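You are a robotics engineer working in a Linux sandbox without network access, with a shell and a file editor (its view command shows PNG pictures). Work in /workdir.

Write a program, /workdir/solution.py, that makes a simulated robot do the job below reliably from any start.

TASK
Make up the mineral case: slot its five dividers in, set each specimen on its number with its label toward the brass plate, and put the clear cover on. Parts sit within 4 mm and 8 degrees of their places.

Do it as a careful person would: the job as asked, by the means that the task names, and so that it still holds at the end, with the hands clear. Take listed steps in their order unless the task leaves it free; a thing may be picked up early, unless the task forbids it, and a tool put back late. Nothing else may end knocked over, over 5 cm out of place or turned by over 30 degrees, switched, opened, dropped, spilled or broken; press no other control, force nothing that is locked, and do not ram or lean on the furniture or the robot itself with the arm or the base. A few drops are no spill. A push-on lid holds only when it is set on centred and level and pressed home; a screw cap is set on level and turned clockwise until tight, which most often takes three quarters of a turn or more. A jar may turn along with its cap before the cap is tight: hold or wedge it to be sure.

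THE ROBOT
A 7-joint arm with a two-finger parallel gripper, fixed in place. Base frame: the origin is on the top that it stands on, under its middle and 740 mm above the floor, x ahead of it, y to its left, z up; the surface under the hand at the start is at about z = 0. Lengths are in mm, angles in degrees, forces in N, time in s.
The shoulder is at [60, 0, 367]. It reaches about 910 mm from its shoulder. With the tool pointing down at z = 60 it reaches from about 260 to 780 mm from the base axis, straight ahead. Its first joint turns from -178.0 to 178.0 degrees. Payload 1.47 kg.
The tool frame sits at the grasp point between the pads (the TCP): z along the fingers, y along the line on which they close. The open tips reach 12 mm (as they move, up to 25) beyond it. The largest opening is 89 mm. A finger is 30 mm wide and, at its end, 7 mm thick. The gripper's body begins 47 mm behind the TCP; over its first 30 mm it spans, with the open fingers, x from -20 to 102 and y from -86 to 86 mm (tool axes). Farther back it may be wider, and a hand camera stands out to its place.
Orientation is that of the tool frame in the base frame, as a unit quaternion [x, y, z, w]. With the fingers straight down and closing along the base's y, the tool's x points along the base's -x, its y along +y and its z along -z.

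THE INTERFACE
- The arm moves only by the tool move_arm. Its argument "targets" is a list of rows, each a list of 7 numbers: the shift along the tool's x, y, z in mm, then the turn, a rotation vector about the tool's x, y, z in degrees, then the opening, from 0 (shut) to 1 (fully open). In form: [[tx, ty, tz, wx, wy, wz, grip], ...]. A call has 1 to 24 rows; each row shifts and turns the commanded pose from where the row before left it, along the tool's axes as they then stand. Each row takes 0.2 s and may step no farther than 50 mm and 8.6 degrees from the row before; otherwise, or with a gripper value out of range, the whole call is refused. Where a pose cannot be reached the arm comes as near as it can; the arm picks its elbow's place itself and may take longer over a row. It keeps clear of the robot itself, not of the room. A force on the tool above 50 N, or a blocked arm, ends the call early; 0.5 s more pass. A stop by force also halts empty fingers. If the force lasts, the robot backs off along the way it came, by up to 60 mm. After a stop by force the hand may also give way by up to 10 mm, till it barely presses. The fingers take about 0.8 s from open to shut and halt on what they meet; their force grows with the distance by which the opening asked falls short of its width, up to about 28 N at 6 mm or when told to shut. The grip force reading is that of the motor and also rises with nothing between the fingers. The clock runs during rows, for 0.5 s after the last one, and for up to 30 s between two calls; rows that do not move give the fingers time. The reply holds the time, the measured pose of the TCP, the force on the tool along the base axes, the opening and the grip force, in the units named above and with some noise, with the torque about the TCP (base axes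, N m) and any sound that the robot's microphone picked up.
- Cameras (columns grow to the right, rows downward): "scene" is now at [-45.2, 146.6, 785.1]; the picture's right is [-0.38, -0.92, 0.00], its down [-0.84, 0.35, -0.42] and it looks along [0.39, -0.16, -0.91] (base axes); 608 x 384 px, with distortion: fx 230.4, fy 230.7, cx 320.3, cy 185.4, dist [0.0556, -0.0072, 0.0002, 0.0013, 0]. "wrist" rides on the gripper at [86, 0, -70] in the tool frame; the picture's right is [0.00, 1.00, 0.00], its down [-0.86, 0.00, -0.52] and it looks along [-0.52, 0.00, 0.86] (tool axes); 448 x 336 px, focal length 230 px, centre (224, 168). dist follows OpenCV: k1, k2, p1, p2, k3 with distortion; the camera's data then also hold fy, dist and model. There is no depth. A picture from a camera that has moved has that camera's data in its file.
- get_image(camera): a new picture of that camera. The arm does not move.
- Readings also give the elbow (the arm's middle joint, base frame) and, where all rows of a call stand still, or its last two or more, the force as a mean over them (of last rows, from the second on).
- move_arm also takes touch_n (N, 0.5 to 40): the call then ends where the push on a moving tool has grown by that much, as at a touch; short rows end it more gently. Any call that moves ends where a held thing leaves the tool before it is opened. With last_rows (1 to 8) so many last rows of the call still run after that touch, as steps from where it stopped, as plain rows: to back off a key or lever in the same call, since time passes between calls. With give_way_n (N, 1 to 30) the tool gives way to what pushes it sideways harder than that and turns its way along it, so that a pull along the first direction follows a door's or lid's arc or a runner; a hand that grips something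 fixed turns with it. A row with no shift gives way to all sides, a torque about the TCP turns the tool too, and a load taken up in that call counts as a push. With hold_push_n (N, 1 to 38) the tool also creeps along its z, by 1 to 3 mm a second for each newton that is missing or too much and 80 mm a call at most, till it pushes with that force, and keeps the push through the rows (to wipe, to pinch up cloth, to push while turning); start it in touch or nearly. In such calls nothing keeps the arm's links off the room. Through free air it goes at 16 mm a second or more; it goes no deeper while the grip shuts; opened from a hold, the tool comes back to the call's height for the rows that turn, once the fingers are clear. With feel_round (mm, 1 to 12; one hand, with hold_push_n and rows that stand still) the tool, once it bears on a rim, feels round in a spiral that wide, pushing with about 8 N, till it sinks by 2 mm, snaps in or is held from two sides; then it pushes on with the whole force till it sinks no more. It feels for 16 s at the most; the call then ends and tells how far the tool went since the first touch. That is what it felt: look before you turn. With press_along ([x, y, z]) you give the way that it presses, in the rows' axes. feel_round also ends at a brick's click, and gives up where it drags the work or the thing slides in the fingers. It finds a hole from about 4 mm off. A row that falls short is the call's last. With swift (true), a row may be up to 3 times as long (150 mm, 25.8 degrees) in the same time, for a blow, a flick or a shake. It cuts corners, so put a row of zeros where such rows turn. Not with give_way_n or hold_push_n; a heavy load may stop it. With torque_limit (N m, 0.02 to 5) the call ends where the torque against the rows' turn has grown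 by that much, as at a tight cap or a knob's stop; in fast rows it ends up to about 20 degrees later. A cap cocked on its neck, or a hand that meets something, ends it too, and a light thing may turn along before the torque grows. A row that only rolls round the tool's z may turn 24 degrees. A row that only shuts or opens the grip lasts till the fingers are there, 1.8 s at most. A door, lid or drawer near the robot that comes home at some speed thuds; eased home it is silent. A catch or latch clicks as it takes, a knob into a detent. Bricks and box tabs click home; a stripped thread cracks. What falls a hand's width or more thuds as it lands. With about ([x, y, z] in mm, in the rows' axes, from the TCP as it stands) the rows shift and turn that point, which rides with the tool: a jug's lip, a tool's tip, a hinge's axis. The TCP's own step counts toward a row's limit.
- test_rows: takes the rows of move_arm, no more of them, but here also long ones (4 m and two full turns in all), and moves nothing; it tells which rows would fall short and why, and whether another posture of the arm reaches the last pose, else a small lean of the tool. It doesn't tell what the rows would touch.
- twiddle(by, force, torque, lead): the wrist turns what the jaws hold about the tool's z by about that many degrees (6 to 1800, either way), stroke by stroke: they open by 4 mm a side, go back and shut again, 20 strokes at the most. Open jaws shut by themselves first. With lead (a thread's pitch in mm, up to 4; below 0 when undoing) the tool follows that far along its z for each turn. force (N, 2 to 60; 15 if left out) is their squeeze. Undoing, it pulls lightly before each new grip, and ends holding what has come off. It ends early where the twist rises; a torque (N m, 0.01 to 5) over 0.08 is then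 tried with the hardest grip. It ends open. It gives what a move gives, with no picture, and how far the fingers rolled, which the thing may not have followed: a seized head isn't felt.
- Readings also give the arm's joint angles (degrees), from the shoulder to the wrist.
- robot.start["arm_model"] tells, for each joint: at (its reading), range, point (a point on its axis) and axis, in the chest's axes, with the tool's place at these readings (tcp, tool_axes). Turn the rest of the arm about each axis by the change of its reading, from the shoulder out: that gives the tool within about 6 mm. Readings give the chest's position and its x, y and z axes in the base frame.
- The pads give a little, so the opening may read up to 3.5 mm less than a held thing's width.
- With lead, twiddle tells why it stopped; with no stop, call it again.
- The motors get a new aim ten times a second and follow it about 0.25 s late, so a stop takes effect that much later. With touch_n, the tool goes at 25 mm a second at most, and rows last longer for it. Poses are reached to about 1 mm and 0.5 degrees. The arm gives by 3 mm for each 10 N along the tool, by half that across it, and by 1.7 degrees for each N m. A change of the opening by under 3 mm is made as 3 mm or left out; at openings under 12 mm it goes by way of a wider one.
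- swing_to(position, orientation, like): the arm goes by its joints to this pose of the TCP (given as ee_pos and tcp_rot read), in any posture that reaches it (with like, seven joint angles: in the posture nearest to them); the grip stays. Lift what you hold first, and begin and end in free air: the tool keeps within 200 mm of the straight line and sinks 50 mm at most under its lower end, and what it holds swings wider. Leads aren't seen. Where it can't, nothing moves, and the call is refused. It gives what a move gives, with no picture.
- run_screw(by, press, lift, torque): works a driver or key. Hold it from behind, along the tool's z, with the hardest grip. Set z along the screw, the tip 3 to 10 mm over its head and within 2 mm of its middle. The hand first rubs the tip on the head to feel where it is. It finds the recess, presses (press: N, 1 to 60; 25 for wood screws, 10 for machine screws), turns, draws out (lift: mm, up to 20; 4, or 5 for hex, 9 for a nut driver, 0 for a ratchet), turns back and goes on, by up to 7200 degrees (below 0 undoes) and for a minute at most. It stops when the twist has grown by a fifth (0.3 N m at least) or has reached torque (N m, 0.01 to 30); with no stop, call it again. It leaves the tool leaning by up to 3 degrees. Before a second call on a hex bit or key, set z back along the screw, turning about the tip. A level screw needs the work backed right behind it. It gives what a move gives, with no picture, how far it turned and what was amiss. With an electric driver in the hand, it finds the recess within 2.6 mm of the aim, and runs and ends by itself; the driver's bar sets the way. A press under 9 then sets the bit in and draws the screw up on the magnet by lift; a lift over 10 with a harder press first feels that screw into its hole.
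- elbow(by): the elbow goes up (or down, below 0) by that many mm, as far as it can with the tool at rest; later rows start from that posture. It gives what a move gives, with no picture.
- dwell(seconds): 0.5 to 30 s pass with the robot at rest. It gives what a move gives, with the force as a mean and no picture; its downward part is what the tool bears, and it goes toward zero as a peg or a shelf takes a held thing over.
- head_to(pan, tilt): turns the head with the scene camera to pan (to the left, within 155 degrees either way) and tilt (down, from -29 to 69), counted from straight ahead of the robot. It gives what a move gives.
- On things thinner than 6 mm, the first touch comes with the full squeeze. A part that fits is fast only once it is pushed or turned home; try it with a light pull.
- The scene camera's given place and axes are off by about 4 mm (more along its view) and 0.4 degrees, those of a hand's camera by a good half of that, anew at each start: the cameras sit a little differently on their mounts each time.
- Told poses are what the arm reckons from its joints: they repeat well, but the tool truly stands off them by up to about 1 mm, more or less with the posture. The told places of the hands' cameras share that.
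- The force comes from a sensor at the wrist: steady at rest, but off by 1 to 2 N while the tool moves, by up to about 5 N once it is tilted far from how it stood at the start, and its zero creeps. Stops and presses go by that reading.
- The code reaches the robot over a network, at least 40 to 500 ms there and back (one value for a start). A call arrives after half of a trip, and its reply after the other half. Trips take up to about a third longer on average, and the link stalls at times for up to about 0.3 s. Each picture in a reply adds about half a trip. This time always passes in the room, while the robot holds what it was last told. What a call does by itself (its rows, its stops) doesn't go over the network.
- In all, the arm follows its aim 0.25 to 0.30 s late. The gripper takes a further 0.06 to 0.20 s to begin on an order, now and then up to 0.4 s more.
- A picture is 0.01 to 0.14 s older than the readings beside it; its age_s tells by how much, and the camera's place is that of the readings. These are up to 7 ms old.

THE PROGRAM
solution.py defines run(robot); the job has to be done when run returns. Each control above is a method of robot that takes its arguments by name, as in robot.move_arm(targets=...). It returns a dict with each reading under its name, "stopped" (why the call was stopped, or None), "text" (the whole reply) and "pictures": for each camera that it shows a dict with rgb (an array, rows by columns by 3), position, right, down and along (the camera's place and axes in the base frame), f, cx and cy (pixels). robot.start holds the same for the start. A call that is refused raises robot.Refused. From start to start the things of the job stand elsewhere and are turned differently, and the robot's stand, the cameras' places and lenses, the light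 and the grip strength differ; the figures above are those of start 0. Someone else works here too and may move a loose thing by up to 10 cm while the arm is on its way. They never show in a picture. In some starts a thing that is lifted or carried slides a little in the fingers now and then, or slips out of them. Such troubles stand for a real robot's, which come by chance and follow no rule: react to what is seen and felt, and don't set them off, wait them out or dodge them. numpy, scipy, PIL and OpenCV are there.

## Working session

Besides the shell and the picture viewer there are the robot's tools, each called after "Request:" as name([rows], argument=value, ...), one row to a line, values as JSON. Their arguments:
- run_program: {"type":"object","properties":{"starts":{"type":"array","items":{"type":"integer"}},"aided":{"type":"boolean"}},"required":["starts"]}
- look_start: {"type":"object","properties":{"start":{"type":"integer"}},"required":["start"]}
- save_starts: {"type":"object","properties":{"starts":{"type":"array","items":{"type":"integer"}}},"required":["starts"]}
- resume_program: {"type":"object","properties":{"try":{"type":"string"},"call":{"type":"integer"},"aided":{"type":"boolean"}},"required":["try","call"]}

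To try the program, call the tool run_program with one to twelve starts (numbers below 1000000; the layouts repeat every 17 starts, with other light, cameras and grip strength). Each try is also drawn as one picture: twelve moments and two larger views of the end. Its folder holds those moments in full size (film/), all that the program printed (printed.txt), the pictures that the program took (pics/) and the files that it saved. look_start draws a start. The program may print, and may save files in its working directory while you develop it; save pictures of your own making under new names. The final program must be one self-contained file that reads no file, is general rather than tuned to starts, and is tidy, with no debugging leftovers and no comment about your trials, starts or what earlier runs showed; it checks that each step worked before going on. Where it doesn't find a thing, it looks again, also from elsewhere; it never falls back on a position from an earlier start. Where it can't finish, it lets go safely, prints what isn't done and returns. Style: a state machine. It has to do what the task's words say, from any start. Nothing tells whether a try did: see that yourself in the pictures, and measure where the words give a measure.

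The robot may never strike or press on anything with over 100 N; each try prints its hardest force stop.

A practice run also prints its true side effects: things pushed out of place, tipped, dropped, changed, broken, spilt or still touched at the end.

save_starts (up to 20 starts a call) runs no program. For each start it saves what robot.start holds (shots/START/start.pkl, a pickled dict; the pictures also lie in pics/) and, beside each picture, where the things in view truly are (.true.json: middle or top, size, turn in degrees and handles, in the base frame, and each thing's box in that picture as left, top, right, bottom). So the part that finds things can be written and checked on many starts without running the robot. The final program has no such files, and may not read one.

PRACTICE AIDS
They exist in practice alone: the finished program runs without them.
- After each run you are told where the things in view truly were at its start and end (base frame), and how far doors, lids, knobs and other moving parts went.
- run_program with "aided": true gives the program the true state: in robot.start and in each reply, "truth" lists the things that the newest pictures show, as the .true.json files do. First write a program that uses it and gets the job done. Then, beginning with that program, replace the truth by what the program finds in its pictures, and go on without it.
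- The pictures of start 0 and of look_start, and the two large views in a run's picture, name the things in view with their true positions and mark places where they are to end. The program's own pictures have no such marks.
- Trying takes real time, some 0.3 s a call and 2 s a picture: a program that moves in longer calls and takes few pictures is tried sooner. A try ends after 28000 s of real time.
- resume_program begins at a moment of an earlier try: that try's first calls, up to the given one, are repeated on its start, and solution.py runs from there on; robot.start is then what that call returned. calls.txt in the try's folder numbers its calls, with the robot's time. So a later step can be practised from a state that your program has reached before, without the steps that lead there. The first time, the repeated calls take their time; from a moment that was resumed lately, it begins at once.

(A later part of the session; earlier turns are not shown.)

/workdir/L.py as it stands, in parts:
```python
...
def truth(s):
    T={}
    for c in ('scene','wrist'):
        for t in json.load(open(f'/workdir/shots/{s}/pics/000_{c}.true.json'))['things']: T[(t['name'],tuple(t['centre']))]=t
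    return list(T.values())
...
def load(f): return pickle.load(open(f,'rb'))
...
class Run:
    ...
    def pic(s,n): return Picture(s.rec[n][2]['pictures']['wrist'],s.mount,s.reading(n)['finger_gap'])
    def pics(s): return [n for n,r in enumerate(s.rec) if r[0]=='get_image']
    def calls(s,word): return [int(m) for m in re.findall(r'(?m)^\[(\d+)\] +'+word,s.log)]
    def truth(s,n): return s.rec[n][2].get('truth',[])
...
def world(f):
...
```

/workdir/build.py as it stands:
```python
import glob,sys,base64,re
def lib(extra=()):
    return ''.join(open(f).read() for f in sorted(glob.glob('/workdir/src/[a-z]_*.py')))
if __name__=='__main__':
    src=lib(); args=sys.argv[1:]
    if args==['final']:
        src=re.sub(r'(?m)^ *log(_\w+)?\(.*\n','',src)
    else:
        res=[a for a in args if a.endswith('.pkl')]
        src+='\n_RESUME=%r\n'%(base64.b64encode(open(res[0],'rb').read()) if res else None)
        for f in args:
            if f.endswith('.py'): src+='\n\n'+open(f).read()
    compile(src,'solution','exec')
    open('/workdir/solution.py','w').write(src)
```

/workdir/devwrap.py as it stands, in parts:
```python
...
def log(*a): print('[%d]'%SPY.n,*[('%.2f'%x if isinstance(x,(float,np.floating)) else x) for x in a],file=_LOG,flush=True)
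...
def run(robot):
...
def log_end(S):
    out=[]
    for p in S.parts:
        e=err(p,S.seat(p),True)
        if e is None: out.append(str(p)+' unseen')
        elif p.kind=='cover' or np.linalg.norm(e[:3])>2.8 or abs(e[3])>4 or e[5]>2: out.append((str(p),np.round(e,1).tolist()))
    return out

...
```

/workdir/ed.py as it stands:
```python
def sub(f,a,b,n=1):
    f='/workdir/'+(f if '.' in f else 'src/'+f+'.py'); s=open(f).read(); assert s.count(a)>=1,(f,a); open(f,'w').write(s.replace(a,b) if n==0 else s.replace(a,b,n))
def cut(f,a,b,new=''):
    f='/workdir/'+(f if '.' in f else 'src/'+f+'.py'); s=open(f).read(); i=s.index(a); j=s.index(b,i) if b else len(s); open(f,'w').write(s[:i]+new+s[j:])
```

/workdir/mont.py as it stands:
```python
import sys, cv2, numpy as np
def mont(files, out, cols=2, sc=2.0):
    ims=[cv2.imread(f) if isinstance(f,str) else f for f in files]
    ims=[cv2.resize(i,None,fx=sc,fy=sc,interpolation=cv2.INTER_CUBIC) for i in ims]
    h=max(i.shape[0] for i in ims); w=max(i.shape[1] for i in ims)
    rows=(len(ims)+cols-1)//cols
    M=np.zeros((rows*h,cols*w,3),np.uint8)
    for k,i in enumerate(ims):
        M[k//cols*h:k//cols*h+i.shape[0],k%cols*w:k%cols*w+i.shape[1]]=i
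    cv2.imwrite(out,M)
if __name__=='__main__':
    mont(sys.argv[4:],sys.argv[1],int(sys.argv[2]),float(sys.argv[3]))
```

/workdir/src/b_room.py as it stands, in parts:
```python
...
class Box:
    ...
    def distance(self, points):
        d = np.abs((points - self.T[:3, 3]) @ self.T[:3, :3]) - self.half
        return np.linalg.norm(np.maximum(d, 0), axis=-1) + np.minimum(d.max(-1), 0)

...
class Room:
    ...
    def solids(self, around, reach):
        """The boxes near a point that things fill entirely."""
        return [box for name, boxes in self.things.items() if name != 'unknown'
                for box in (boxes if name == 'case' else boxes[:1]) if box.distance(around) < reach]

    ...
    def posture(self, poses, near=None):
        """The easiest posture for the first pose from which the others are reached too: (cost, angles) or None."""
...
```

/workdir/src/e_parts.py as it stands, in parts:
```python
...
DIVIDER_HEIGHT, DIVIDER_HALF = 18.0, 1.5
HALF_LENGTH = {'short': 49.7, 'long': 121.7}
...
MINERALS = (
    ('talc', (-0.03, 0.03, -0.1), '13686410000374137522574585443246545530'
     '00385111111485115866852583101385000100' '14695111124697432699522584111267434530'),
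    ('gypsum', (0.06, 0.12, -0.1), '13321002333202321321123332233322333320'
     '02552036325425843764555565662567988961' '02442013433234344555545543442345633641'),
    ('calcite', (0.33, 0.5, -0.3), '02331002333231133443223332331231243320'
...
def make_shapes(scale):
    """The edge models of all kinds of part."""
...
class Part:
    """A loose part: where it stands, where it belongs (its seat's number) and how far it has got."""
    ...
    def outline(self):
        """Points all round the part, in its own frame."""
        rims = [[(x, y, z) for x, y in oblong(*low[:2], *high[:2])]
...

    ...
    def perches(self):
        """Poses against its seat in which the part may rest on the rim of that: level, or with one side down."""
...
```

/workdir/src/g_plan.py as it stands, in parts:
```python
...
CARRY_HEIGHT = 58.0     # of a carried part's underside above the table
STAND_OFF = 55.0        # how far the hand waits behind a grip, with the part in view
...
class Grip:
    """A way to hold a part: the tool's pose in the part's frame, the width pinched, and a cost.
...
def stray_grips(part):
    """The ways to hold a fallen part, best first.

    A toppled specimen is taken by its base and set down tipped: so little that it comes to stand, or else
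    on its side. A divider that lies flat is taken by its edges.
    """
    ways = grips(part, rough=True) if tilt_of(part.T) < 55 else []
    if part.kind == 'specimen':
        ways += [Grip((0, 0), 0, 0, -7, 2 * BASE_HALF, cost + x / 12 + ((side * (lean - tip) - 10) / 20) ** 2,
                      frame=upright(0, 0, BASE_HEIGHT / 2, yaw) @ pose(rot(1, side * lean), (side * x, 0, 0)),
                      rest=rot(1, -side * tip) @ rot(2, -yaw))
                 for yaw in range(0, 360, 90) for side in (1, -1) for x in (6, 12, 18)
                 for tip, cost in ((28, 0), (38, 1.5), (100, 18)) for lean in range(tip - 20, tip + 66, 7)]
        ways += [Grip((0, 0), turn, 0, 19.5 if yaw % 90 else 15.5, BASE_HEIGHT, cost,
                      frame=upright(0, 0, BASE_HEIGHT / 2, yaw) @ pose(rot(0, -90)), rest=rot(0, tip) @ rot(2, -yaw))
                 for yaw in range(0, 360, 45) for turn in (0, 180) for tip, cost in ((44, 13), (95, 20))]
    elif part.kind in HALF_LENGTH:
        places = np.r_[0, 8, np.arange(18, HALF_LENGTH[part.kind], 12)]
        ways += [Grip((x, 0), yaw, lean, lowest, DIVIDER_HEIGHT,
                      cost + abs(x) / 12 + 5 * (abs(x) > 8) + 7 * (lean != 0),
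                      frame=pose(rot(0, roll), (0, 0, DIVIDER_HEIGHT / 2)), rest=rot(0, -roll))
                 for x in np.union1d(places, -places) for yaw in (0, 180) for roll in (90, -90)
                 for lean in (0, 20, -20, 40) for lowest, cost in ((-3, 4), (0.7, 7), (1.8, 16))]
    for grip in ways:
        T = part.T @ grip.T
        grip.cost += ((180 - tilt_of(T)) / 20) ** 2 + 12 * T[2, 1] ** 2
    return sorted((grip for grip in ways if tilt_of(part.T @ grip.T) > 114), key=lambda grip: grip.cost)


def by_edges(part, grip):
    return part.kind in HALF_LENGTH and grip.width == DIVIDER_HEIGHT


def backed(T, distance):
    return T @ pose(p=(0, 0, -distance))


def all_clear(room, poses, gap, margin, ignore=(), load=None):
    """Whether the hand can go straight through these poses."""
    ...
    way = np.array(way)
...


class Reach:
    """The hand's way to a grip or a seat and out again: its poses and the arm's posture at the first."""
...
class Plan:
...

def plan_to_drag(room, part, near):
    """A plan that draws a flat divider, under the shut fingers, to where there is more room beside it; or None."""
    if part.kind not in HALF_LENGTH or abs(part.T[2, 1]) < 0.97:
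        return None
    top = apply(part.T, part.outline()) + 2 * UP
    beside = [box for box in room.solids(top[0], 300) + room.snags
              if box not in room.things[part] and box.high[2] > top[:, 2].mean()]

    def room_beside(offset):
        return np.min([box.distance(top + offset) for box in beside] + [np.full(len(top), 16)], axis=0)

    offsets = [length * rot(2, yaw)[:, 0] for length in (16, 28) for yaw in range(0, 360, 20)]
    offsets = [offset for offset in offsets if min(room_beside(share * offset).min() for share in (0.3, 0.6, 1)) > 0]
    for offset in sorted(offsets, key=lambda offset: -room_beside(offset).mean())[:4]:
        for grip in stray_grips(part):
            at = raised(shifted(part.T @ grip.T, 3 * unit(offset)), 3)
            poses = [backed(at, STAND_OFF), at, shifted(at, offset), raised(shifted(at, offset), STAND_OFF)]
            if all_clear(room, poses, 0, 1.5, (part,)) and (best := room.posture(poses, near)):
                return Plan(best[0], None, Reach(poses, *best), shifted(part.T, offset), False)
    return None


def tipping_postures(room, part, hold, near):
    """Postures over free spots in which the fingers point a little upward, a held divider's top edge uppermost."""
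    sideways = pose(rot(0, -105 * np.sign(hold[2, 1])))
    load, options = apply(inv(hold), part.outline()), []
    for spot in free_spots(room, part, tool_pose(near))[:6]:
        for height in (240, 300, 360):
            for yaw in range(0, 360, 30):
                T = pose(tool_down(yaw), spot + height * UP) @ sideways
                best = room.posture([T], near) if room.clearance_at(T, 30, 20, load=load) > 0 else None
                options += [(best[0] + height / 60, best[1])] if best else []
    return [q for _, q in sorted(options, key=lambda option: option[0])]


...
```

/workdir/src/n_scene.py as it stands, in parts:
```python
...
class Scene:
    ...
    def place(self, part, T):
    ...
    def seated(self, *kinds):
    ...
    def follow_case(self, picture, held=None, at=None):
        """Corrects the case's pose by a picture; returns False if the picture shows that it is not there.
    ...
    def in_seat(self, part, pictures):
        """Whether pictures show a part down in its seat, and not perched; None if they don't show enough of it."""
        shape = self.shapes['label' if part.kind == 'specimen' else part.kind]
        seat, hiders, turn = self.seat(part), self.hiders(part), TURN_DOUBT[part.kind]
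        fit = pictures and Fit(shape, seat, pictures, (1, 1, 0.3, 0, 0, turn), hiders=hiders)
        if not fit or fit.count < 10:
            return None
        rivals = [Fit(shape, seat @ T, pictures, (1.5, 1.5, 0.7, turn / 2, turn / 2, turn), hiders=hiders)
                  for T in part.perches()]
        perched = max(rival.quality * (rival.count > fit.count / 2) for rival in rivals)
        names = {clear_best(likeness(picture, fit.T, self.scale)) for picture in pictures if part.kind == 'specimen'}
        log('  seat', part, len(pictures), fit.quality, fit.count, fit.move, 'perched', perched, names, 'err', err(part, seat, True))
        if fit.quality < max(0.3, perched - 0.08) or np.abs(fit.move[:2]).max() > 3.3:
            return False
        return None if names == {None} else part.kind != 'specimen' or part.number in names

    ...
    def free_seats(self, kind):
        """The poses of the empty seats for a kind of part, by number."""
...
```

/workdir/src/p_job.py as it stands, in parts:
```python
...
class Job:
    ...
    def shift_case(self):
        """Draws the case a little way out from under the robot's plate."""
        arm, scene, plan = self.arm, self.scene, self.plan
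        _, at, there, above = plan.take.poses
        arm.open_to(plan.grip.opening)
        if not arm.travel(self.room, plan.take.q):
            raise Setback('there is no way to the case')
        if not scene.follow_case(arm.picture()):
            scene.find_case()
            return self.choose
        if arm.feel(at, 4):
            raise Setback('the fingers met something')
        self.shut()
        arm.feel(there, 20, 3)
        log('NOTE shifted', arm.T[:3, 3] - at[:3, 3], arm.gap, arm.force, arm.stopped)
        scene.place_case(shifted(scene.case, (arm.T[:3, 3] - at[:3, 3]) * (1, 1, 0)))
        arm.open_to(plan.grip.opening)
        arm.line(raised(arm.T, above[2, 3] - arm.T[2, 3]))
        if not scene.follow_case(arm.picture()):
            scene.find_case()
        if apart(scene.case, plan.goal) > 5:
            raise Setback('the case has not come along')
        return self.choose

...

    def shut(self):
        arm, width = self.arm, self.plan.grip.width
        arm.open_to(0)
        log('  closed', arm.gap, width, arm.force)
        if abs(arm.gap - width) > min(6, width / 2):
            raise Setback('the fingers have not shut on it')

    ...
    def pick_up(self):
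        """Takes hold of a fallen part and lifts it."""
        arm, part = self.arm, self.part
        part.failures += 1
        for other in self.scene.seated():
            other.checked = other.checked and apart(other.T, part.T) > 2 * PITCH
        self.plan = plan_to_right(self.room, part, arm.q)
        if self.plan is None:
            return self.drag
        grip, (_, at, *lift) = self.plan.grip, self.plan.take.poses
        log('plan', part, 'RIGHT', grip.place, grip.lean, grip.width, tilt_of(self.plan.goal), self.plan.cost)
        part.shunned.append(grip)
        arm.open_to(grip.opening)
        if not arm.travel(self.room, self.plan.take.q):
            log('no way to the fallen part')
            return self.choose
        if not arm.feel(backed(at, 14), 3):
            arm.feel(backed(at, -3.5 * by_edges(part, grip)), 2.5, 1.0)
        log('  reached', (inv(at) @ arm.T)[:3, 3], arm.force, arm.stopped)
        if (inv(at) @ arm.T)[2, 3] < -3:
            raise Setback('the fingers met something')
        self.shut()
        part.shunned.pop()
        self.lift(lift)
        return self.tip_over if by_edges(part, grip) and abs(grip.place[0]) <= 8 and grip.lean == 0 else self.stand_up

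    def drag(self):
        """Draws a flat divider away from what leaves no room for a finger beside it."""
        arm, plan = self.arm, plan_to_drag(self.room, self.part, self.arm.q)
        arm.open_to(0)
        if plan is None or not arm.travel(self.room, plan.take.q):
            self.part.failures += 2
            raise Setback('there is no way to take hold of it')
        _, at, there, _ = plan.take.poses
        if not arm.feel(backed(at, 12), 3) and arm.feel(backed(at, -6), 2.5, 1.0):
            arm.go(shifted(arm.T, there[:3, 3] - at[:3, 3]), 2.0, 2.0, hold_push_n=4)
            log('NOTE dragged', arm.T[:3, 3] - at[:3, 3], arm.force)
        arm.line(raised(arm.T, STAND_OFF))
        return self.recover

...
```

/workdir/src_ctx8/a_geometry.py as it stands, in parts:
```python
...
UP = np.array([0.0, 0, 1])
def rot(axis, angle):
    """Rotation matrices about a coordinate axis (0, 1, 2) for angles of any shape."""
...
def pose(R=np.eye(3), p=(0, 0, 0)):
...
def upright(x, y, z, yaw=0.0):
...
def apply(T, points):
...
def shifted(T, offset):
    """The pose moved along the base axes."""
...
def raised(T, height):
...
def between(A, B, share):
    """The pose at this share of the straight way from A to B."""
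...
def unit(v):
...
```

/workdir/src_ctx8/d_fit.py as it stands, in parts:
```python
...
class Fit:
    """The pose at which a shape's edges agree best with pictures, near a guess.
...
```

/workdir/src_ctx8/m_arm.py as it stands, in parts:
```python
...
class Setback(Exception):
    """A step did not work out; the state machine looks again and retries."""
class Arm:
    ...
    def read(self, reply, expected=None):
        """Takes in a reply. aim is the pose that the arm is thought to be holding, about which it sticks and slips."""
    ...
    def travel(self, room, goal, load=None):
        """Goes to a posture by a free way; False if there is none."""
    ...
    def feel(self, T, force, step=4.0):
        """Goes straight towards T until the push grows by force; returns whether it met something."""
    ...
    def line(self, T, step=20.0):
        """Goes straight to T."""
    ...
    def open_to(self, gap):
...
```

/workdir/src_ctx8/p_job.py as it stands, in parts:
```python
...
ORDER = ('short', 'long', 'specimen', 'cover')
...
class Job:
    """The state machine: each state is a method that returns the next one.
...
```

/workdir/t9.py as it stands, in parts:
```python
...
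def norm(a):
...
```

```bash
cd /workdir && cat > e_.py <<'E'
from ed import *
sub('n_scene',"""        rivals = [Fit(shape, seat @ T, pictures, (1.5, 1.5, 0.7, turn / 2, turn / 2, turn), hiders=hiders)
                  for T in part.perches()]
""","""        rivals = [Fit(shape, seat @ T, pictures, (1.5, 1.5, 1, turn, turn, turn), hiders=hiders)
                  for T in part.perches()]
""")
sub('n_scene',"perched - 0.08","perched - 0.07")
cut('g_plan',"        ways += [Grip((x, 0), yaw, lean, lowest, DIVIDER_HEIGHT,","    for grip in ways:\n        T = part.T @ grip.T",'''        level = np.degrees(np.arctan2(-part.T[2, 1], part.T[2, 2]))
        for roll, extra in ((np.copysign(90, level), 0), (level, 7)):
            width, height = np.abs(rot(0, roll)[1:, 1:]) @ (2 * DIVIDER_HALF, DIVIDER_HEIGHT)
            ways += [Grip((x, 0), yaw, lean, lowest - height / 2, width,
                          cost + extra + abs(x) / 12 + 5 * (abs(x) > 8) + 7 * (lean != 0),
                          frame=pose(rot(0, roll), (0, 0, DIVIDER_HEIGHT / 2)), rest=rot(0, -roll))
                     for x in np.union1d(places, -places) for yaw in (0, 180)
                     for lean in (0, 20, -20, 40) for lowest, cost in ((-1.5, 4), (2.2, 7), (3.3, 16))]
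''')
sub('g_plan',"on its side. A divider that lies flat is taken by its edges.","on its side. A divider is taken by its edges, with the fingers square to its faces or else upright.")
sub('g_plan',"""    return part.kind in HALF_LENGTH and grip.width == DIVIDER_HEIGHT
""","""    return part.kind in HALF_LENGTH and grip.width > 5


def can_tip(part, grip):
    \"\"\"Whether a divider is held squarely by the middle of its edges.\"\"\"
    return by_edges(part, grip) and abs(grip.place[0]) <= 8 and abs(grip.T[1, 2]) > 0.995
""")
sub('p_job',"return self.tip_over if by_edges(part, grip) and abs(grip.place[0]) <= 8 and grip.lean == 0 else self.stand_up","return self.tip_over if can_tip(part, grip) and arm.gap > 5 else self.stand_up")
cut('g_plan',"def plan_to_drag(","def tipping_postures(",'''def plan_to_drag(room, part, near):
    """A plan that draws a fallen divider, under the shut fingers, to where there is more room beside it; or None."""
    if part.kind not in HALF_LENGTH:
        return None
    top = apply(part.T, part.outline()) + 2 * UP
    beside = [box for box in room.solids(top[0], 300) + room.snags
              if box not in room.things[part] and box.high[2] > top[:, 2].min() + 2]

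    def room_beside(offset):
        return np.min([box.distance(top + offset) for box in beside] + [np.full(len(top), 16)], axis=0)

    offsets = [length * rot(2, yaw)[:, 0] for length in (16, 28) for yaw in range(0, 360, 20)]
    offsets = [offset for offset in offsets if min(room_beside(share * offset).min() for share in (0.3, 0.6, 1)) > 0]
    for offset in sorted(offsets, key=lambda offset: -room_beside(offset).mean())[:4]:
        for grip in stray_grips(part):
            at = raised(shifted(part.T @ grip.T, (12 - grip.width / 2) * unit(offset)), 3)
            poses = [backed(at, STAND_OFF), at, shifted(at, offset), raised(shifted(at, offset), STAND_OFF)]
            if all_clear(room, poses, 0, 1.5, (part,)) and (best := room.posture(poses, near)):
                return Plan(best[0], None, Reach(poses, *best), shifted(part.T, offset), False)
    return None


''')
sub('p_job','"""Draws a flat divider away','"""Draws a fallen divider away')
sub('p_job',"if not arm.feel(backed(at, 12), 3) and arm.feel(backed(at, -6), 2.5, 1.0):","if not arm.feel(backed(at, 17), 3) and arm.feel(backed(at, -6), 2.5, 1.0):")
sub('p_job',"""        if abs(arm.gap - width) > min(6, width / 2):
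""","""        if not (1.5 if may_turn else max(width - 6, width / 2)) < arm.gap < width + min(6, width / 2):
""")
sub('p_job',"""    def shut(self):
""","""    def shut(self, may_turn=False):
        \"\"\"Shuts the fingers on what the plan is for; may_turn says that it may come to stand on edge between them.\"\"\"
""")
sub('p_job',"""        self.shut()
        part.shunned.pop()
        self.lift(lift)""","""        self.shut(may_turn=by_edges(part, grip))
        part.shunned.pop()
        self.lift(lift)""")
E
python3 e_.py; cat > dropper3.py <<'E'
class Dropper(Job):
    def __init__(s,robot):
        Job.__init__(s,robot); s.rng=np.random.default_rng(int(abs(robot.start['pictures']['scene']['f'])*1000)+_SEED); s.count={}
    def choose(s):
        if s.scene.seated('long') and all(p.checked for p in s.scene.seated()): log('DONE',log_end(s.scene)[:0]); return None
        return Job.choose(s)
    def pick_up(s):
        if s.rng.random()<_DRAG: log('NOTE forced drag'); return s.drag
        return Job.pick_up(s)
    def lift(s,way):
        part,arm,rng=s.part,s.arm,s.rng
        key=len(s.scene.seated()); n=s.count.get(key,0)
        on_stand=min(b.distance(apply(part.T,part.outline())).min() for b in s.room.snags)<1
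        if s.state!=s.take or n>=2 or not on_stand or rng.random()<0.3: return Job.lift(s,way)
        s.count[key]=n+1
        Job.lift(s,[raised(arm.T,rng.uniform(9,45))])
        arm.line(shifted(arm.T,rng.normal(size=3)*(2,2,0))@pose(rot(2,rng.normal()*2)@rot(1,rng.normal()*(3 if part.kind=='short' else 1))@rot(0,rng.normal()*3)))
        d=(arm.T[:3,:3].T@(0,0,rng.uniform(0,6))).tolist()
        arm.read(arm.robot.move_arm(targets=[d+[0,0,0,.25]]*3)); arm.line(raised(arm.T,25))
        arm.open_to(0); log('NOTE drop own'); part.failures=0; raise Setback('dropped')
    def carry(s):
        part,arm,scene,room,rng=s.part,s.arm,s.scene,s.room,s.rng
        key=len(s.scene.seated()); n=s.count.get(key,0)
        if n>=2 or not s.plan.final or (n and rng.random()<0.3): s.count[key]=2 if s.plan.final else n; return Job.carry(s)
        s.count[key]=n+1; where=rng.choice(['path','path','case','seat'])
        for _ in range(60):
            goal=raised(s.goal(),CARRY_HEIGHT-6)@s.hold
            if where=='case': T=upright(*apply(scene.case,(rng.uniform(-120,120),rng.uniform(-50,50),0))[:2],room.table+CARRY_HEIGHT+6,rng.uniform(0,360))@s.hold
            elif where=='path': T=between(arm.T,goal,rng.uniform(0.05,0.95))
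            else: T=shifted(goal,rng.normal(size=3)*(2,2,0)-rng.uniform(0,20)*UP)@pose(rot(2,rng.normal()*2))
            v=unit(goal[:3,3]-arm.T[:3,3])*(1,1,0)*rng.uniform(0,25)*(where!='seat'); A=shifted(T,-2.5*v); B=shifted(T,2.5*v)
            best=room.posture([A,B],arm.q)
            if best is None or best[0]>9 or not all_clear(room,[A,B],arm.gap,5,(),scene.load): continue
            if not arm.travel(room,best[1],scene.load): continue
            d=(arm.T[:3,:3].T@v).tolist(); g=min(1,(arm.gap+25)/89)
            arm.read(arm.robot.move_arm(targets=[d+[0,0,0,0]]*2+[d+[0,0,0,g]]*3)); break
        else:
            return Job.carry(s)
        arm.open_to(0); log('NOTE drop',where); part.failures=0; raise Setback('dropped')
def _run(robot): Dropper(robot).run()
E
cat > bd3.sh <<'E'
(echo "_DRAG=$1; _SEED=${2:-0}"; cat dropper3.py)>/tmp/d.py; python3 build.py devwrap.py /tmp/d.py
E
bash bd3.sh 0.2; cat rv.sh; cat show.sh
```

```text
for d in runs/$1*; do echo "== $d"; grep -E "NOTE|RIGHT|SETBACK|reached|stood|tipped|Error|File|no way|NOT IN|NO PLAN|DONE|found again F" $d/log.txt | grep -v "SETBACK dropped" | sed -E 's/  */ /g; s/\[ /[/g; s/array//g; s/np.float64//g; s/stopped in row.*/touch/; s/specimen [0-9]+ //; s/ divider//; s/NOTE //; s/[()]//g' | cut -c1-150; done
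show () 
{ 
    awk -v a=$2 -v b=$3 '{n=substr($1,2)+0} n>=a&&n<=b' runs/$1*/log.txt | grep -v STATE | sed 's/  */ /g; s/\[ /[/g' | cut -c1-${4:-230}
}
```

Request:
run_program(starts=[5,3,8], aided=true)

```text
start 5: the program ran to its end; ended at 1868 s after 1284 calls; force stops 0; side effects: none; picture: runs/040_start5/film.png
truly, at the start (base frame, mm): mineral case middle [321.0, -166.0, 8.0], turned -45.0 degrees; short divider middle [433.0, 33.0, 8.0], turned 31.0 degrees; short divider middle [464.0, -18.0, 8.0], turned 31.0 degrees; short divider middle [495.0, -69.0, 8.0], turned 31.0 degrees; short divider middle [527.0, -120.0, 8.0], turned 31.0 degrees; long divider middle [413.0, -84.0, 8.0], turned -59.0 degrees; talc specimen middle [496.0, -501.0, 17.0], turned 147.0 degrees; gypsum specimen middle [214.0, 24.0, 17.0], turned 83.0 degrees; calcite specimen middle [575.0, -191.0, 16.0], turned -18.0 degrees; fluorite specimen middle [381.0, 258.0, 16.0], turned 44.0 degrees; apatite specimen middle [400.0, 65.0, 17.0], turned 128.0 degrees; feldspar specimen middle [377.0, -502.0, 17.0], turned 96.0 degrees; quartz specimen middle [363.0, 156.0, 18.0], turned -60.0 degrees; topaz specimen middle [157.0, -40.0, 18.0], turned -154.0 degrees; corundum specimen middle [297.0, 56.0, 17.0], turned -136.0 degrees; diamond specimen middle [183.0, 107.0, 16.0], turned 80.0 degrees
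truly, at the end (base frame, mm): mineral case middle [322.0, -166.0, 8.0], turned -45.0 degrees; short divider middle [275.0, -111.0, 14.0], turned 45.0 degrees; short divider middle [342.0, -179.0, 14.0], turned -135.0 degrees; short divider middle [376.0, -212.0, 14.0], turned -135.0 degrees; short divider middle [309.0, -145.0, 14.0], turned 45.0 degrees; long divider middle [325.0, -162.0, 14.0], turned 135.0 degrees; talc specimen middle [496.0, -501.0, 17.0], turned 147.0 degrees; gypsum specimen middle [214.0, 24.0, 17.0], turned 83.0 degrees; calcite specimen middle [575.0, -191.0, 16.0], turned -18.0 degrees; apatite specimen middle [400.0, 65.0, 17.0], turned 128.0 degrees; feldspar specimen middle [377.0, -502.0, 17.0], turned 96.0 degrees; topaz specimen middle [157.0, -40.0, 18.0], turned -154.0 degrees; corundum specimen middle [297.0, 56.0, 17.0], turned -136.0 degrees; diamond specimen middle [183.0, 107.0, 16.0], turned 80.0 degrees; case cover middle [738.0, -277.0, 32.0], turned -129.0 degrees; mineral leaflet middle [632.0, 50.0, 122.0], turned -59.0 degrees
Setback with a short divider: dropped
Setback with a short divider: stopped in row 2: the held thing left the tool; the commanded pose is now the measured one
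Setback with a short divider: dropped
Setback with a short divider: dropped
Setback with a short divider: the held thing left the tool; the commanded pose is now the measured one
Setback with a short divider: dropped
Setback with a short divider: dropped
Setback with a short divider: dropped
Setback with a short divider: dropped
Setback with a short divider: stopped in row 5: the held thing left the tool; the commanded pose is now the measured one
Setback with a long divider: dropped
Setback with a long divider: dropped

start 3: the program ran to its end; ended at 1773 s after 1042 calls; force stops 0; side effects: none; picture: runs/040_start3/film.png
truly, at the start (base frame, mm): mineral case middle [267.0, 138.0, 3.0], turned -101.0 degrees; short divider middle [433.0, 280.0, 3.0], turned -42.0 degrees; short divider middle [445.0, 91.0, 3.0], turned -14.0 degrees; short divider middle [481.0, 157.0, 3.0], turned -26.0 degrees; short divider middle [425.0, -63.0, 3.0], turned -13.0 degrees; long divider middle [367.0, 111.0, 3.0], turned -102.0 degrees; talc specimen middle [323.0, -94.0, 12.0], turned 119.0 degrees; gypsum specimen middle [507.0, 583.0, 12.0], turned 155.0 degrees; fluorite specimen middle [543.0, 292.0, 10.0], turned 113.0 degrees; apatite specimen middle [271.0, 384.0, 12.0], turned -4.0 degrees; feldspar specimen middle [249.0, -57.0, 12.0], turned -116.0 degrees; quartz specimen middle [165.0, 349.0, 13.0], turned -11.0 degrees; topaz specimen middle [349.0, 457.0, 12.0], turned 95.0 degrees; corundum specimen middle [522.0, 217.0, 11.0], turned 19.0 degrees; diamond specimen middle [492.0, 429.0, 10.0], turned 105.0 degrees; case cover middle [369.0, -297.0, 26.0], turned -113.0 degrees
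truly, at the end (base frame, mm): mineral case middle [267.0, 138.0, 3.0], turned -101.0 degrees; short divider middle [267.0, 114.0, 8.0], turned -12.0 degrees; short divider middle [287.0, 207.0, 8.0], turned 169.0 degrees; short divider middle [277.0, 160.0, 8.0], turned -12.0 degrees; short divider middle [259.0, 67.0, 8.0], turned 169.0 degrees; long divider middle [367.0, 111.0, 3.0], turned -102.0 degrees; talc specimen middle [417.0, -128.0, 12.0], turned 116.0 degrees; gypsum specimen middle [507.0, 583.0, 12.0], turned 155.0 degrees; fluorite specimen middle [543.0, 292.0, 10.0], turned 113.0 degrees; apatite specimen middle [271.0, 384.0, 12.0], turned -4.0 degrees; feldspar specimen middle [249.0, -57.0, 12.0], turned -116.0 degrees; quartz specimen middle [165.0, 349.0, 13.0], turned -11.0 degrees; topaz specimen middle [349.0, 457.0, 12.0], turned 95.0 degrees; corundum specimen middle [522.0, 217.0, 11.0], turned 19.0 degrees; diamond specimen middle [492.0, 429.0, 10.0], turned 105.0 degrees; case cover middle [369.0, -297.0, 26.0], turned -113.0 degrees
Setback with a short divider: dropped
Setback with a short divider: dropped
Setback with a short divider: dropped
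Setback with a short divider: dropped
Setback with a short divider: dropped
Setback with a short divider: dropped
Setback with a short divider: dropped
Setback with a short divider: there is no way to take hold of it
Not done: short dividers (1 not in place), long divider (1 not in place), specimens (10 not in place), cover (1 not in place)

start 8: the program ran to its end; ended at 1978 s after 1167 calls; force stops 0; side effects: none; picture: runs/040_start8/film.png
truly, at the start (base frame, mm): mineral case middle [284.0, -132.0, 0.0], turned -169.0 degrees; short divider middle [531.0, -247.0, 0.0], turned -52.0 degrees; short divider middle [415.0, -307.0, 0.0], turned -48.0 degrees; short divider middle [300.0, -350.0, 0.0], turned -113.0 degrees; short divider middle [250.0, -331.0, 0.0], turned -83.0 degrees; long divider middle [346.0, -236.0, 0.0], turned -172.0 degrees; talc specimen middle [81.0, -215.0, 9.0], turned -169.0 degrees; gypsum specimen middle [727.0, -63.0, 9.0], turned 168.0 degrees; calcite specimen middle [-177.0, -116.0, 8.0], turned -175.0 degrees; fluorite specimen middle [459.0, 72.0, 8.0], turned -150.0 degrees; apatite specimen middle [812.0, -191.0, 9.0], turned -156.0 degrees; feldspar specimen middle [21.0, -148.0, 9.0], turned 134.0 degrees; quartz specimen middle [661.0, -166.0, 10.0], turned 168.0 degrees; topaz specimen middle [607.0, -347.0, 10.0], turned 106.0 degrees; corundum specimen middle [657.0, 41.0, 9.0], turned 15.0 degrees; diamond specimen middle [482.0, -161.0, 7.0], turned 125.0 degrees
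truly, at the end (base frame, mm): mineral case middle [285.0, -132.0, 0.0], turned -169.0 degrees; short divider middle [310.0, -134.0, 6.0], turned 101.0 degrees; short divider middle [356.0, -125.0, 6.0], turned 101.0 degrees; short divider middle [215.0, -151.0, 6.0], turned 101.0 degrees; short divider middle [262.0, -142.0, 6.0], turned 101.0 degrees; long divider middle [-101.0, -325.0, -8.0], turned -175.0 degrees; talc specimen middle [81.0, -215.0, 9.0], turned -169.0 degrees; gypsum specimen middle [727.0, -63.0, 9.0], turned 168.0 degrees; calcite specimen middle [-177.0, -116.0, 8.0], turned -175.0 degrees; fluorite specimen middle [459.0, 72.0, 8.0], turned -150.0 degrees; apatite specimen middle [812.0, -191.0, 9.0], turned -156.0 degrees; feldspar specimen middle [21.0, -148.0, 9.0], turned 134.0 degrees; quartz specimen middle [661.0, -166.0, 10.0], turned 168.0 degrees; topaz specimen middle [607.0, -347.0, 10.0], turned 106.0 degrees; corundum specimen middle [657.0, 41.0, 9.0], turned 15.0 degrees; diamond specimen middle [482.0, -161.0, 7.0], turned 125.0 degrees
Setback with a short divider: dropped
Setback with a short divider: dropped
Setback with a short divider: dropped
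Setback with a short divider: dropped
Setback with a short divider: dropped
Setback with a short divider: dropped
Setback with a short divider: dropped
Setback with a short divider: dropped
Setback with a short divider: there is no way to take hold of it
Setback with a short divider: the held thing left the tool; the commanded pose is now the measured one
Not done: short dividers (1 not in place), long divider (1 not in place), specimens (10 not in place), cover (1 not in place)
```

```bash
cd /workdir; bash rv.sh 040_start5 | grep -v "reached\|stood\| tipped err" | cut -c1-125
```

```text
== runs/040_start5
[78] drop case
[95] stray a short 1.03 [328.9, -169.2, 5.1], 0, [-0.1, -0.1, 0.1, 0.2, 0.2, 0. ]
[95] forced drag
[100] dragged [21.8 -17.9 -11.1] [-1.6 1.7 3.1]
[118] stray a short 1.12 [330.5, -162.4, 6.6], 89, [-0. , 0.6, 0.7, -0.2, 89.3, 90. ]
[118] plan a short RIGHT -0.0, 0 0 18.00 90.00 7.62
[129] tipped 2.80 [216. -310.3 239. ]
[154] stray a short 1.01 [263.1, -385.9, -1. ], 0, [0. , 0.1, -0. , -0. , 0.2, 0. ]
[162] plan a short RIGHT 0, 0 0 3.00 0.00 0.45
[192] stray a short 1.12 [263.7, -386.2, -1.3], 1, [0.6, 0.9, -0.3, 0. , 0.8, 0. ]
[196] forced drag
[201] dragged [15.6 0.3 -6.9] [0.4 0.4 0.4]
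[219] stray a short 1.20 [258.4, -379.9, 1.1], 90, [0.1, 0.5, 0.1, 0.2, 89.9, 90. ]
[219] plan a short RIGHT -0.0, 0 0 18.00 90.00 7.23
[229] tipped 2.80 [190.6 -325.7 239.3]
[254] stray a short 1.14 [263.4, -386.8, -1.2], 0, [0.4, 0.2, -0.2, 0.1, 0.1, 0. ]
[267] SETBACK touch
[284] stray a short 1.16 [433.4, 32.8, -1. ], 1, [0.3, 0. , -0. , 0.4, 1.5, 0. ]
[320] drop own
[337] stray a short 1.27 [487.9, -60.8, 0.9], 91, [-0.1, 0.2, -0.3, 0.4, 91. , 90. ]
[337] plan a short RIGHT -0.0, 0 0 18.00 90.00 7.37
[348] tipped 2.80 [247.4 272. 239.5]
[373] stray a short 1.11 [252.2, 379.4, -1.1], 0, [0.2, 0.5, -0.1, 0. , 0.3, 0. ]
[391] drop own
[409] stray a short 1.20 [539.6, -135.6, 0.4], 67, [0.3, 0.4, 0. , 0.4, 66.6, 66. ]
[409] plan a short RIGHT -0.0, 0 0 17.71 66.60 15.08
[438] stray a short 1.21 [498.3, -313.9, 0.8], 90, [0.3, 0.1, -0.2, -0.1, 90.2, 90. ]
[438] forced drag
[443] dragged [15.9 0.2 0.4] [-1.2 0.7 6.3]
[462] stray a short 1.20 [510.5, -314.2, 0.8], 89, [0.4, -0.2, -0.1, 0.1, 89.4, 90. ]
[462] plan a short RIGHT -0.0, 0 0 18.00 90.00 7.46
[472] tipped 2.80 [216.1 -310.4 239.2]
[497] stray a short 1.21 [174.9, -300. , -1. ], 0, [0.9, 0. , 0. , -0.4, 0.4, 0. ]
[512] SETBACK the held thing left the tool; the commanded pose is now the measured one [285.3 -194.2 90.9]
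[529] stray a short 1.24 [232.5, -252.3, 0.5], 89, [0.6, 0.5, -0.3, 0. , 88.7, 90. ]
[529] plan a short RIGHT -0.0, 0 0 18.00 90.00 7.82
[539] tipped 2.80 [174.3 -300.4 239.4]
[564] stray a short 1.13 [174.7, -299.3, -0.9], 0, [0.7, 0.8, 0.1, 0. , 0.2, 0. ]
[600] drop case
[617] stray a short 1.18 [395. , -186.5, 16.2], 87, [0.6, 0.6, 0.7, -11.1, 87.3, 88. ]
[617] plan a short RIGHT -0.0, 0 0 18.00 90.00 8.12
[627] tipped 2.80 [215.4 -310.2 239.6]
[652] stray a short 1.22 [262.8, -386.7, -1.2], 0, [0.8, 0.3, -0.2, 0. , 0.2, 0. ]
[669] drop case
[686] stray a short 1.20 [240.3, -135. , 17.7], 83, [0.2, -0.2, -0.1, 11.4, 82.5, 85. ]
[686] forced drag
[691] dragged [0.6 -18.1 -11.7] [0.8 -0.3 0.4]
[709] stray a short 1.29 [234.5, -140.9, 20. ], 96, [0.4, 0.8, 0. , -23.5, 96.2, 98. ]
[709] plan a short RIGHT -30.0, 0 0 18.00 90.00 22.97
[740] stray a short 1.21 [262.8, -385.9, 0.7], 91, [0.6, 0.5, -0.4, -0.5, 90.6, 90. ]
[740] plan a short RIGHT -0.0, 0 0 18.00 90.00 7.16
[750] tipped 2.80 [190.6 -325.8 239.3]
[775] stray a short 1.21 [262.9, -386.9, -1.1], 0, [-0.1, 0.1, -0.1, -0. , 0.3, 0. ]
[811] drop case
[828] stray a short 1.19 [273.1, -91.4, 13.8], 88, [0.3, 0.4, 0.1, -8.1, 88.1, 91. ]
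[828] plan a short RIGHT -30.0, 0 20 18.00 90.00 25.38
[856] stray a short 1.21 [263.7, -386.5, 0.7], 90, [0.6, 0.5, -0.3, 0.2, 90.2, 90. ]
[856] plan a short RIGHT -0.0, 0 0 18.00 90.00 8.01
[866] tipped 2.80 [190.7 -325.9 239.3]
[891] stray a short 1.16 [263.6, -386.1, -1.3], 0, [0.6, -0.1, -0.3, -0.1, 0.2, 0. ]
[908] drop path
[925] stray a short 1.23 [275.8, -367.3, 0.3], 90, [-0.1, 0.3, -0.7, 0.2, 90. , 90. ]
[925] plan a short RIGHT -0.0, 0 0 18.00 90.00 8.02
[935] tipped 2.80 [190. -325.3 239.3]
[960] stray a short 1.11 [263.4, -387.8, -1. ], 0, [0.4, 0.2, -0. , -0.1, 0.1, 0. ]
[973] SETBACK touch
[990] stray a short 1.13 [262.8, -385.9, -1.3], 0, [0.8, 0.1, -0.3, -0.1, 0.2, 0. ]
[1034] drop seat
[1051] stray a long 0.92 [322.3, -159.3, 21.3], 25, [-0.1, 0.4, 0.4, -0.1, 25. , 25. ]
[1051] plan a long RIGHT 0, 0 0 3.00 0.00 4.77
[1081] stray a long 0.95 [227.1, -379.3, -0.3], 18, [2.7, -0.9, 0.3, -0.1, 17.9, 0. ]
[1081] plan a long RIGHT 0, 0 0 3.00 0.00 3.06
[1111] stray a long 0.91 [226.6, -380.5, -0.2], 18, [3.1, -1.1, 0.4, -0.3, 18.2, 0. ]
[1111] forced drag
[1116] dragged [17.9 -1.1 -3.2] [0.6 -0.5 0.9]
[1134] stray a long 1.26 [223.1, -377.6, 0.8], 89, [0.9, -0.2, -0.1, -0.5, 88.9, 90. ]
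[1134] plan a long RIGHT 0.0, 0 0 18.00 90.00 7.31
[1146] tipped 2.80 [174.5 -300.7 239.3]
[1171] stray a long 1.14 [222.2, -376.9, -0.8], 1, [1.2, 0.2, 0.2, 0. , 0.7, 0. ]
[1196] drop path
[1213] stray a long 1.17 [262.2, -291.5, 9.5], 6, [0.6, 0.9, 0.5, -0.5, 5.7, 6. ]
[1213] plan a long RIGHT 0, 0 0 3.00 0.00 0.39
[1243] stray a long 1.12 [221.3, -376.8, -1. ], 0, [0.4, 0.1, -0. , -0.1, 0.3, 0. ]
[1281] DONE []
```

```bash
cd /workdir && for s in 3 8; do bash rv.sh 040_start$s | grep -v "reached\|stood\| tipped" | cut -c1-125; done
```

```text
== runs/040_start3
[81] drop seat
[98] stray a short 1.13 [258.2, 69.3, 6.1], 8, [0.4, -0. , 0.1, -0.3, 7.8, 8. ]
[98] plan a short RIGHT 0, 0 0 3.00 0.00 2.93
[128] stray a short 1.13 [156. , 482.6, -6.2], 1, [0.2, 0.5, -0.2, 0. , 1. , 0. ]
[165] drop path
[182] stray a short 1.18 [462. , 153.7, -6.5], 0, [-0. , -0.4, -0.5, -0.3, 0.1, 0. ]
[199] drop seat
[216] stray a short 0.82 [267.5, 113. , 14. ], 90, [0.3, 0. , 0.1, -0.5, 89.5, 90. ]
[216] plan a short RIGHT -0.0, 0 0 18.00 90.00 11.75
[256] stray a short 1.37 [159.4, -324.4, -6.3], 0, [0.5, -0.5, -0.3, 0. , 0.5, 0. ]
[294] drop path
[311] stray a short 1.09 [167.2, 453.5, -5.7], 17, [2. , -1.1, -0. , -0.5, 16.6, 0. ]
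[311] plan a short RIGHT 0, 0 0 3.00 0.00 2.24
[342] stray a short 1.24 [158.1, 482.8, -6.2], 0, [0.1, -0.2, -0.2, 0.3, 0.1, 0. ]
[359] drop seat
[376] stray a short 1.24 [291.4, 158.1, 8.9], 89, [0.5, 0.3, 0.1, 8.9, 89. , 90. ]
[376] plan a short RIGHT -0.0, 0 0 18.00 90.00 9.99
[412] stray a short 1.30 [72.5, -302.1, -6.5], 0, [0.5, -0. , -0.5, 0.1, 0.1, 0. ]
[452] drop case
[469] stray a short 1.30 [209.8, 17.5, 12.4], 92, [0.4, -0. , -0. , 20.7, 92.5, 92. ]
[469] plan a short RIGHT -0.0, 0 20 18.00 90.00 23.02
[500] stray a short 1.36 [161.9, -324.6, -4.3], 90, [-0.1, -0.6, 0.6, -0.2, 90.3, 90. ]
[500] plan a short RIGHT -0.0, 0 0 18.00 90.00 8.23
[537] stray a short 1.29 [158.1, -325.2, -6.4], 0, [0.2, -0.2, -0.4, -0. , 0.2, 0. ]
[556] drop seat
[567] stray a short 0.63 [199.1, 368.1, 22.3], 155, [-91.8, 161.2, 6.2, -70. , 154.5, 0. ]
[773] found again False a short [277.8 160.6 0.1] [0.8 0.6 1.1 0.7 0. 0. ]
[788] stray a short 0.84 [250.3, 158.3, 34.9], 116, [-30.7, 5.3, 23. , -4.2, 115.7, 0. ]
[788] forced drag
[789] SETBACK there is no way to take hold of it [261.3 163.4 136.7]
[806] stray a short 0.71 [287.3, 207.4, -0.3], 0, [0.3, 0.4, 0.7, -0.3, 0.2, 0. ]
[820] stray a short 0.56 [234.1, 168.5, 30.7], 166, [-44.8, 9.4, 13.9, 63. , 166.4, 0. ]
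[834] stray a short 0.67 [272.2, 132.6, 21.6], 107, [3.5, 10.1, 11. , 0.7, 106.8, 0. ]
[849] stray a short 0.75 [141.8, -44.8, 11. ], 154, [-113.4, -113. , -5.1, 78.3, 153.6, 0. ]
[864] stray a short 0.77 [140. , -30.9, 5.1], 133, [-112.7, -99.6, -9. , 86.5, 133.1, 0. ]
[1039] found again False a short [277.5 160.2 0.1] [0.5 0.2 1.1 0.7 0. 0. ]
== runs/040_start8
[82] drop path
[99] stray a short 1.27 [257. , -316. , -8.1], 89, [-0.3, -0.3, 0. , 0.4, 89.3, 90. ]
[99] plan a short RIGHT -30.0, 0 20 18.00 90.00 27.72
[128] stray a short 1.25 [503.5, -33.4, -7.4], 91, [-0.1, -0.7, 0.4, -0.4, 90.8, 90. ]
[128] plan a short RIGHT -0.0, 0 0 18.00 90.00 7.72
[163] stray a short 1.09 [503.7, -33.4, -9.7], 0, [-0.2, -0.4, -0.7, 0.2, 0.4, 0. ]
[180] drop own
[198] stray a short 1.18 [298.3, -350.1, -9.6], 0, [-0.7, -0.1, -0.6, -0.4, 0. , 0. ]
[242] drop own
[259] stray a short 1.07 [413.2, -310.4, -9.3], 2, [0. , 0.4, -0.3, -0.2, 1.8, 0. ]
[276] drop path
[293] stray a short 1.27 [383.8, -301.7, -7.8], 92, [-0.1, -0.3, -0.1, -0.1, 91.5, 90. ]
[293] plan a short RIGHT 42.0, 0 0 18.00 90.00 16.06
[322] stray a short 1.34 [-146.3, -389. , -7.9], 92, [-0.5, 0.5, -0.2, 0.1, 92. , 90. ]
[322] plan a short RIGHT -0.0, 0 0 18.00 90.00 7.92
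[361] stray a short 1.19 [-146.7, -388.4, -9.1], 0, [0.3, 0.5, -0.1, -0.3, 0.4, 0. ]
[398] drop path
[415] stray a short 1.15 [462.3, -205.2, -7.7], 90, [-0.3, -0.2, 0.3, -0. , 90.4, 90. ]
[415] plan a short RIGHT -42.0, 0 0 18.00 90.00 16.33
[443] stray a short 1.24 [503. , -32.4, -7.6], 90, [-0.5, -0.6, 0.4, -0.3, 89.8, 90. ]
[443] plan a short RIGHT -0.0, 0 0 18.00 90.00 7.26
[479] stray a short 1.23 [504.8, -32.5, -9.7], 0, [-0.2, -0.5, -0.7, -0. , 0.3, 0. ]
[496] drop case
[513] stray a short 1.25 [311.9, -191.5, 9.6], 89, [0.1, -0.3, -0.3, -17. , 89. , 90. ]
[513] plan a short RIGHT -18.0, 0 0 18.00 90.00 14.52
[541] stray a short 1.24 [504.3, -33.4, -7.9], 89, [-0.2, -0.2, 0.2, -0.2, 89.5, 90. ]
[541] plan a short RIGHT -0.0, 0 0 18.00 90.00 8.03
[581] stray a short 1.28 [-161.4, -269.1, -9.4], 1, [-0.4, -0.2, -0.4, 0. , 0.6, 0. ]
[622] drop seat
[639] stray a short 1.02 [350.6, -130.2, 5.1], 89, [-0.1, -0.6, 0.3, 8.2, 89. , 89. ]
[639] plan a short RIGHT -0.0, 0 0 18.00 90.00 8.91
[678] stray a short 1.30 [-146. , -388.3, -9.4], 1, [0.1, 0.5, -0.4, 0.1, 1. , 0. ]
[697] drop seat
[714] stray a short 0.71 [297.4, -71.3, 7.7], 70, [-11.1, 54.4, 4.9, 89.9, 69.7, 0. ]
[897] found again False a short [309.3 -133. -3.1] [-0.7 1. -0.1 -0.1 0. 0. ]
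[914] stray a short 0.88 [278.3, -264.7, -7.7], 89, [14.5, -113.9, -13.5, -88.9, 89.2, 0. ]
[919] dragged [23. -17.8 -6.6] [0. 1.3 4.4]
[937] stray a short 0.96 [279.5, -265.9, -8.3], 88, [15.6, -115.2, -14.1, -88.5, 88.2, 0. ]
[942] dragged [22.4 -17.3 -6.3] [-1.2 0.5 4.7]
[960] stray a short 1.02 [281.4, -266.4, -8. ], 88, [17.4, -115.6, -13.6, -87.9, 87.9, 0. ]
[965] dragged [21.5 -17.6 -6.3] [-0.4 0.2 1.5]
[983] stray a short 0.99 [283.9, -267.4, -8.8], 88, [19.7, -116.6, -14.5, -87.3, 88.2, 0. ]
[988] dragged [27.2 -9.1 -5.1] [-0.4 0.3 1.6]
[1006] stray a short 1.02 [289., -267., -8.], 89, [24.8, -116.3, -13.8, -87. , 88.6, 0. ]
[1011] dragged [26.7 -8.9 -4. ] [-2.2 1. 4.7]
[1029] stray a short 1.16 [391.6, -242.5, -8.3], 88, [32.1, -108.9, -14. , -84.3, 88.1, 0. ]
[1029] forced drag
[1030] SETBACK there is no way to take hold of it [392. -246.3 91.9]
[1047] stray a short 1.23 [437.2, -229.1, -7.9], 88, [77.7, -95.5, -13.5, -84.3, 87.8, 0. ]
[1047] plan a short RIGHT -0.0, 0 20 18.00 90.00 16.41
[1075] stray a short 1.17 [462.5, -55.4, 2.8], 86, [102.3, 77.5, -2.6, -65.9, 86.3, 0. ]
[1075] forced drag
[1080] dragged [14.6 -0.2 -1.1] [-0.2 0.1 2.2]
[1098] stray a short 1.18 [421.1, -78.1, 8.9], 89, [60.8, 54.8, 3. , -65.5, 89.4, 0. ]
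[1098] plan a short RIGHT -8.0, 0 0 18.00 90.00 8.15
[1136] stray a short 1.26 [-195.1, -366.9, -7.4], 91, [-405. , -223.3, -13.6, -66. , 91.2, 0. ]
[1136] plan a short RIGHT -0.0, 0 0 18.00 90.00 7.76
[1143] SETBACK the held thing left the tool; the commanded pose is now the measured one [-156.6 -346.7 57.5]
[1163] stray a short 1.27 [-174. , -322.2, -7.4], 91, [-388.2, -180.2, -13.6, 83.7, 90.7, 0. ]
```

```bash
cd /workdir && cat > t62.py <<'E'
from t59 import *
import L
def log(*a): 
    global last; last=a
L.log=log
def opened(d):
    R=Run.__new__(Run); R.d=d; R.rec=sum((load(f) for f in sorted(glob.glob(d+'/rec*.pkl'))),[]); R.log=open(d+'/log.txt').read(); R.fs=sorted(glob.glob(d+'/state*.pkl')); return R
def scene_at(R,a):
    f=[f for f in R.fs if int(f[-8:-4])<=a][-1]; S,q=world(f); st=load(f); S.shapes=make_shapes(S.scale); S.digits=st['digits']; R.mount=st['mount']; return S
if __name__=='__main__':
  M={}
  for d in sorted(sum((glob.glob('runs/%s*'%a) for a in sys.argv[1:]),[])):
    R=opened(d)
    for a in R.calls('STATE retrieve')+R.calls('STATE review'):
        S=scene_at(R,a); ns=[n for n in R.pics() if n>a][:4]; pics=[R.pic(n) for n in ns]; tr=[t for n in ns for t in R.truth(n)]
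        if not pics or not all([S.follow_case(P) for P in pics]): continue
        for kind in ORDER:
            if kind!='short' and len(S.seated('short'))<4 or kind in ('specimen','cover') and not S.seated('long'): continue
            for n,seat in S.free_seats(kind).items():
                p=Part(kind,seat); p.number=n; last=None
                v=S.in_seat(p,pics)
                if v is None and last is None or last[0]!='  seat': continue
                key=MINERALS[n][0] if kind=='specimen' else kind
                there=[t for t in tr if key in t['name'] and np.linalg.norm(t['centre'][:2]-seat[:2,3])<4 and t['tilt']<3 and t['centre'][2]-seat[2,3]<t['size'][2]/2+3]
                M.setdefault((kind,bool(there)),[]).append((round(last[3],2),last[4],v,d[-8:],a))
  for k in sorted(M):
    a=sorted(M[k],key=lambda r:r[0],reverse=not k[1]); print(k,len(a),sum(bool(r[2]) for r in a),[(float(r[0]),)+r[1:] for r in (a if k[1] else [r for r in a if r[2]])[:12]])
E
time python3 t62.py 040 039; grep -h "  seat" runs/040*/log.txt | sed 's/  */ /g' | awk '{print $4,$6,$7,$8}' | sort | tr '\n' ';'; grep -h "seat the cover" runs/03[56]*/log.txt | awk '{print $5}' | sort | tr '\n' ' '
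```

```text
('cover', False) 16 10 [(0.51, 148, True, '9_start6', 293), (0.51, 76, True, '9_start6', 409), (0.39, 183, True, '_start10', 203), (0.38, 182, True, '9_start6', 161), (0.36, 237, True, '9_start6', 518), (0.35, 239, True, '9_start0', 171), (0.34, 202, True, '_start10', 161), (0.33, 238, True, '_start11', 413), (0.31, 212, True, '_start11', 178), (0.3, 243, True, '_start10', 455)]
('long', False) 9 0 []
('short', False) 121 3 [(0.41, 52, True, '0_start8', 113), (0.38, 14, True, '0_start8', 148), (0.34, 47, True, '0_start5', 446)]
('short', True) 14 14 [(0.54, 130, True, '0_start8', 1083), (0.59, 89, True, '0_start8', 922), (0.62, 152, True, '0_start8', 699), (0.62, 153, True, '0_start8', 897), (0.63, 108, True, '0_start8', 945), (0.64, 95, True, '0_start8', 968), (0.64, 112, True, '0_start8', 1014), (0.64, 93, True, '0_start8', 1060), (0.65, 94, True, '0_start8', 991), (0.66, 141, True, '0_start8', 221), (0.67, 137, True, '0_start8', 1032), (0.69, 154, True, '0_start3', 558)]
('specimen', False) 96 0 []
long 1 0.73 42;long 4 0.71 299;short 1 0.48 27;short 1 0.58 27;short 1 0.61 28;short 1 0.66 27;short 1 0.67 27;short 1 0.68 27;short 1 0.69 27;short 1 0.69 28;short 1 0.73 28;short 1 0.75 28;short 4 0.63 140;short 4 0.63 144;short 4 0.64 142;short 4 0.64 154;short 4 0.66 141;short 4 0.66 146;short 4 0.67 154;short 4 0.67 156;short 4 0.68 123;0.53 0.56 0.58 0.60 0.61 0.62 0.64 0.64 0.64 0.65 0.66 0.66 0.68 0.68 0.69 0.70 0.71 0.72 0.74 0.75 0.75 0.76 0.77 0.78 0.78 0.78 0.78 0.79 0.79 0.80 0.81 0.82 0.82 0.84 0.84 0.85 0.87 0.93 
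real	1m28.438s
user	2m35.927s
sys	0m0.797s
```

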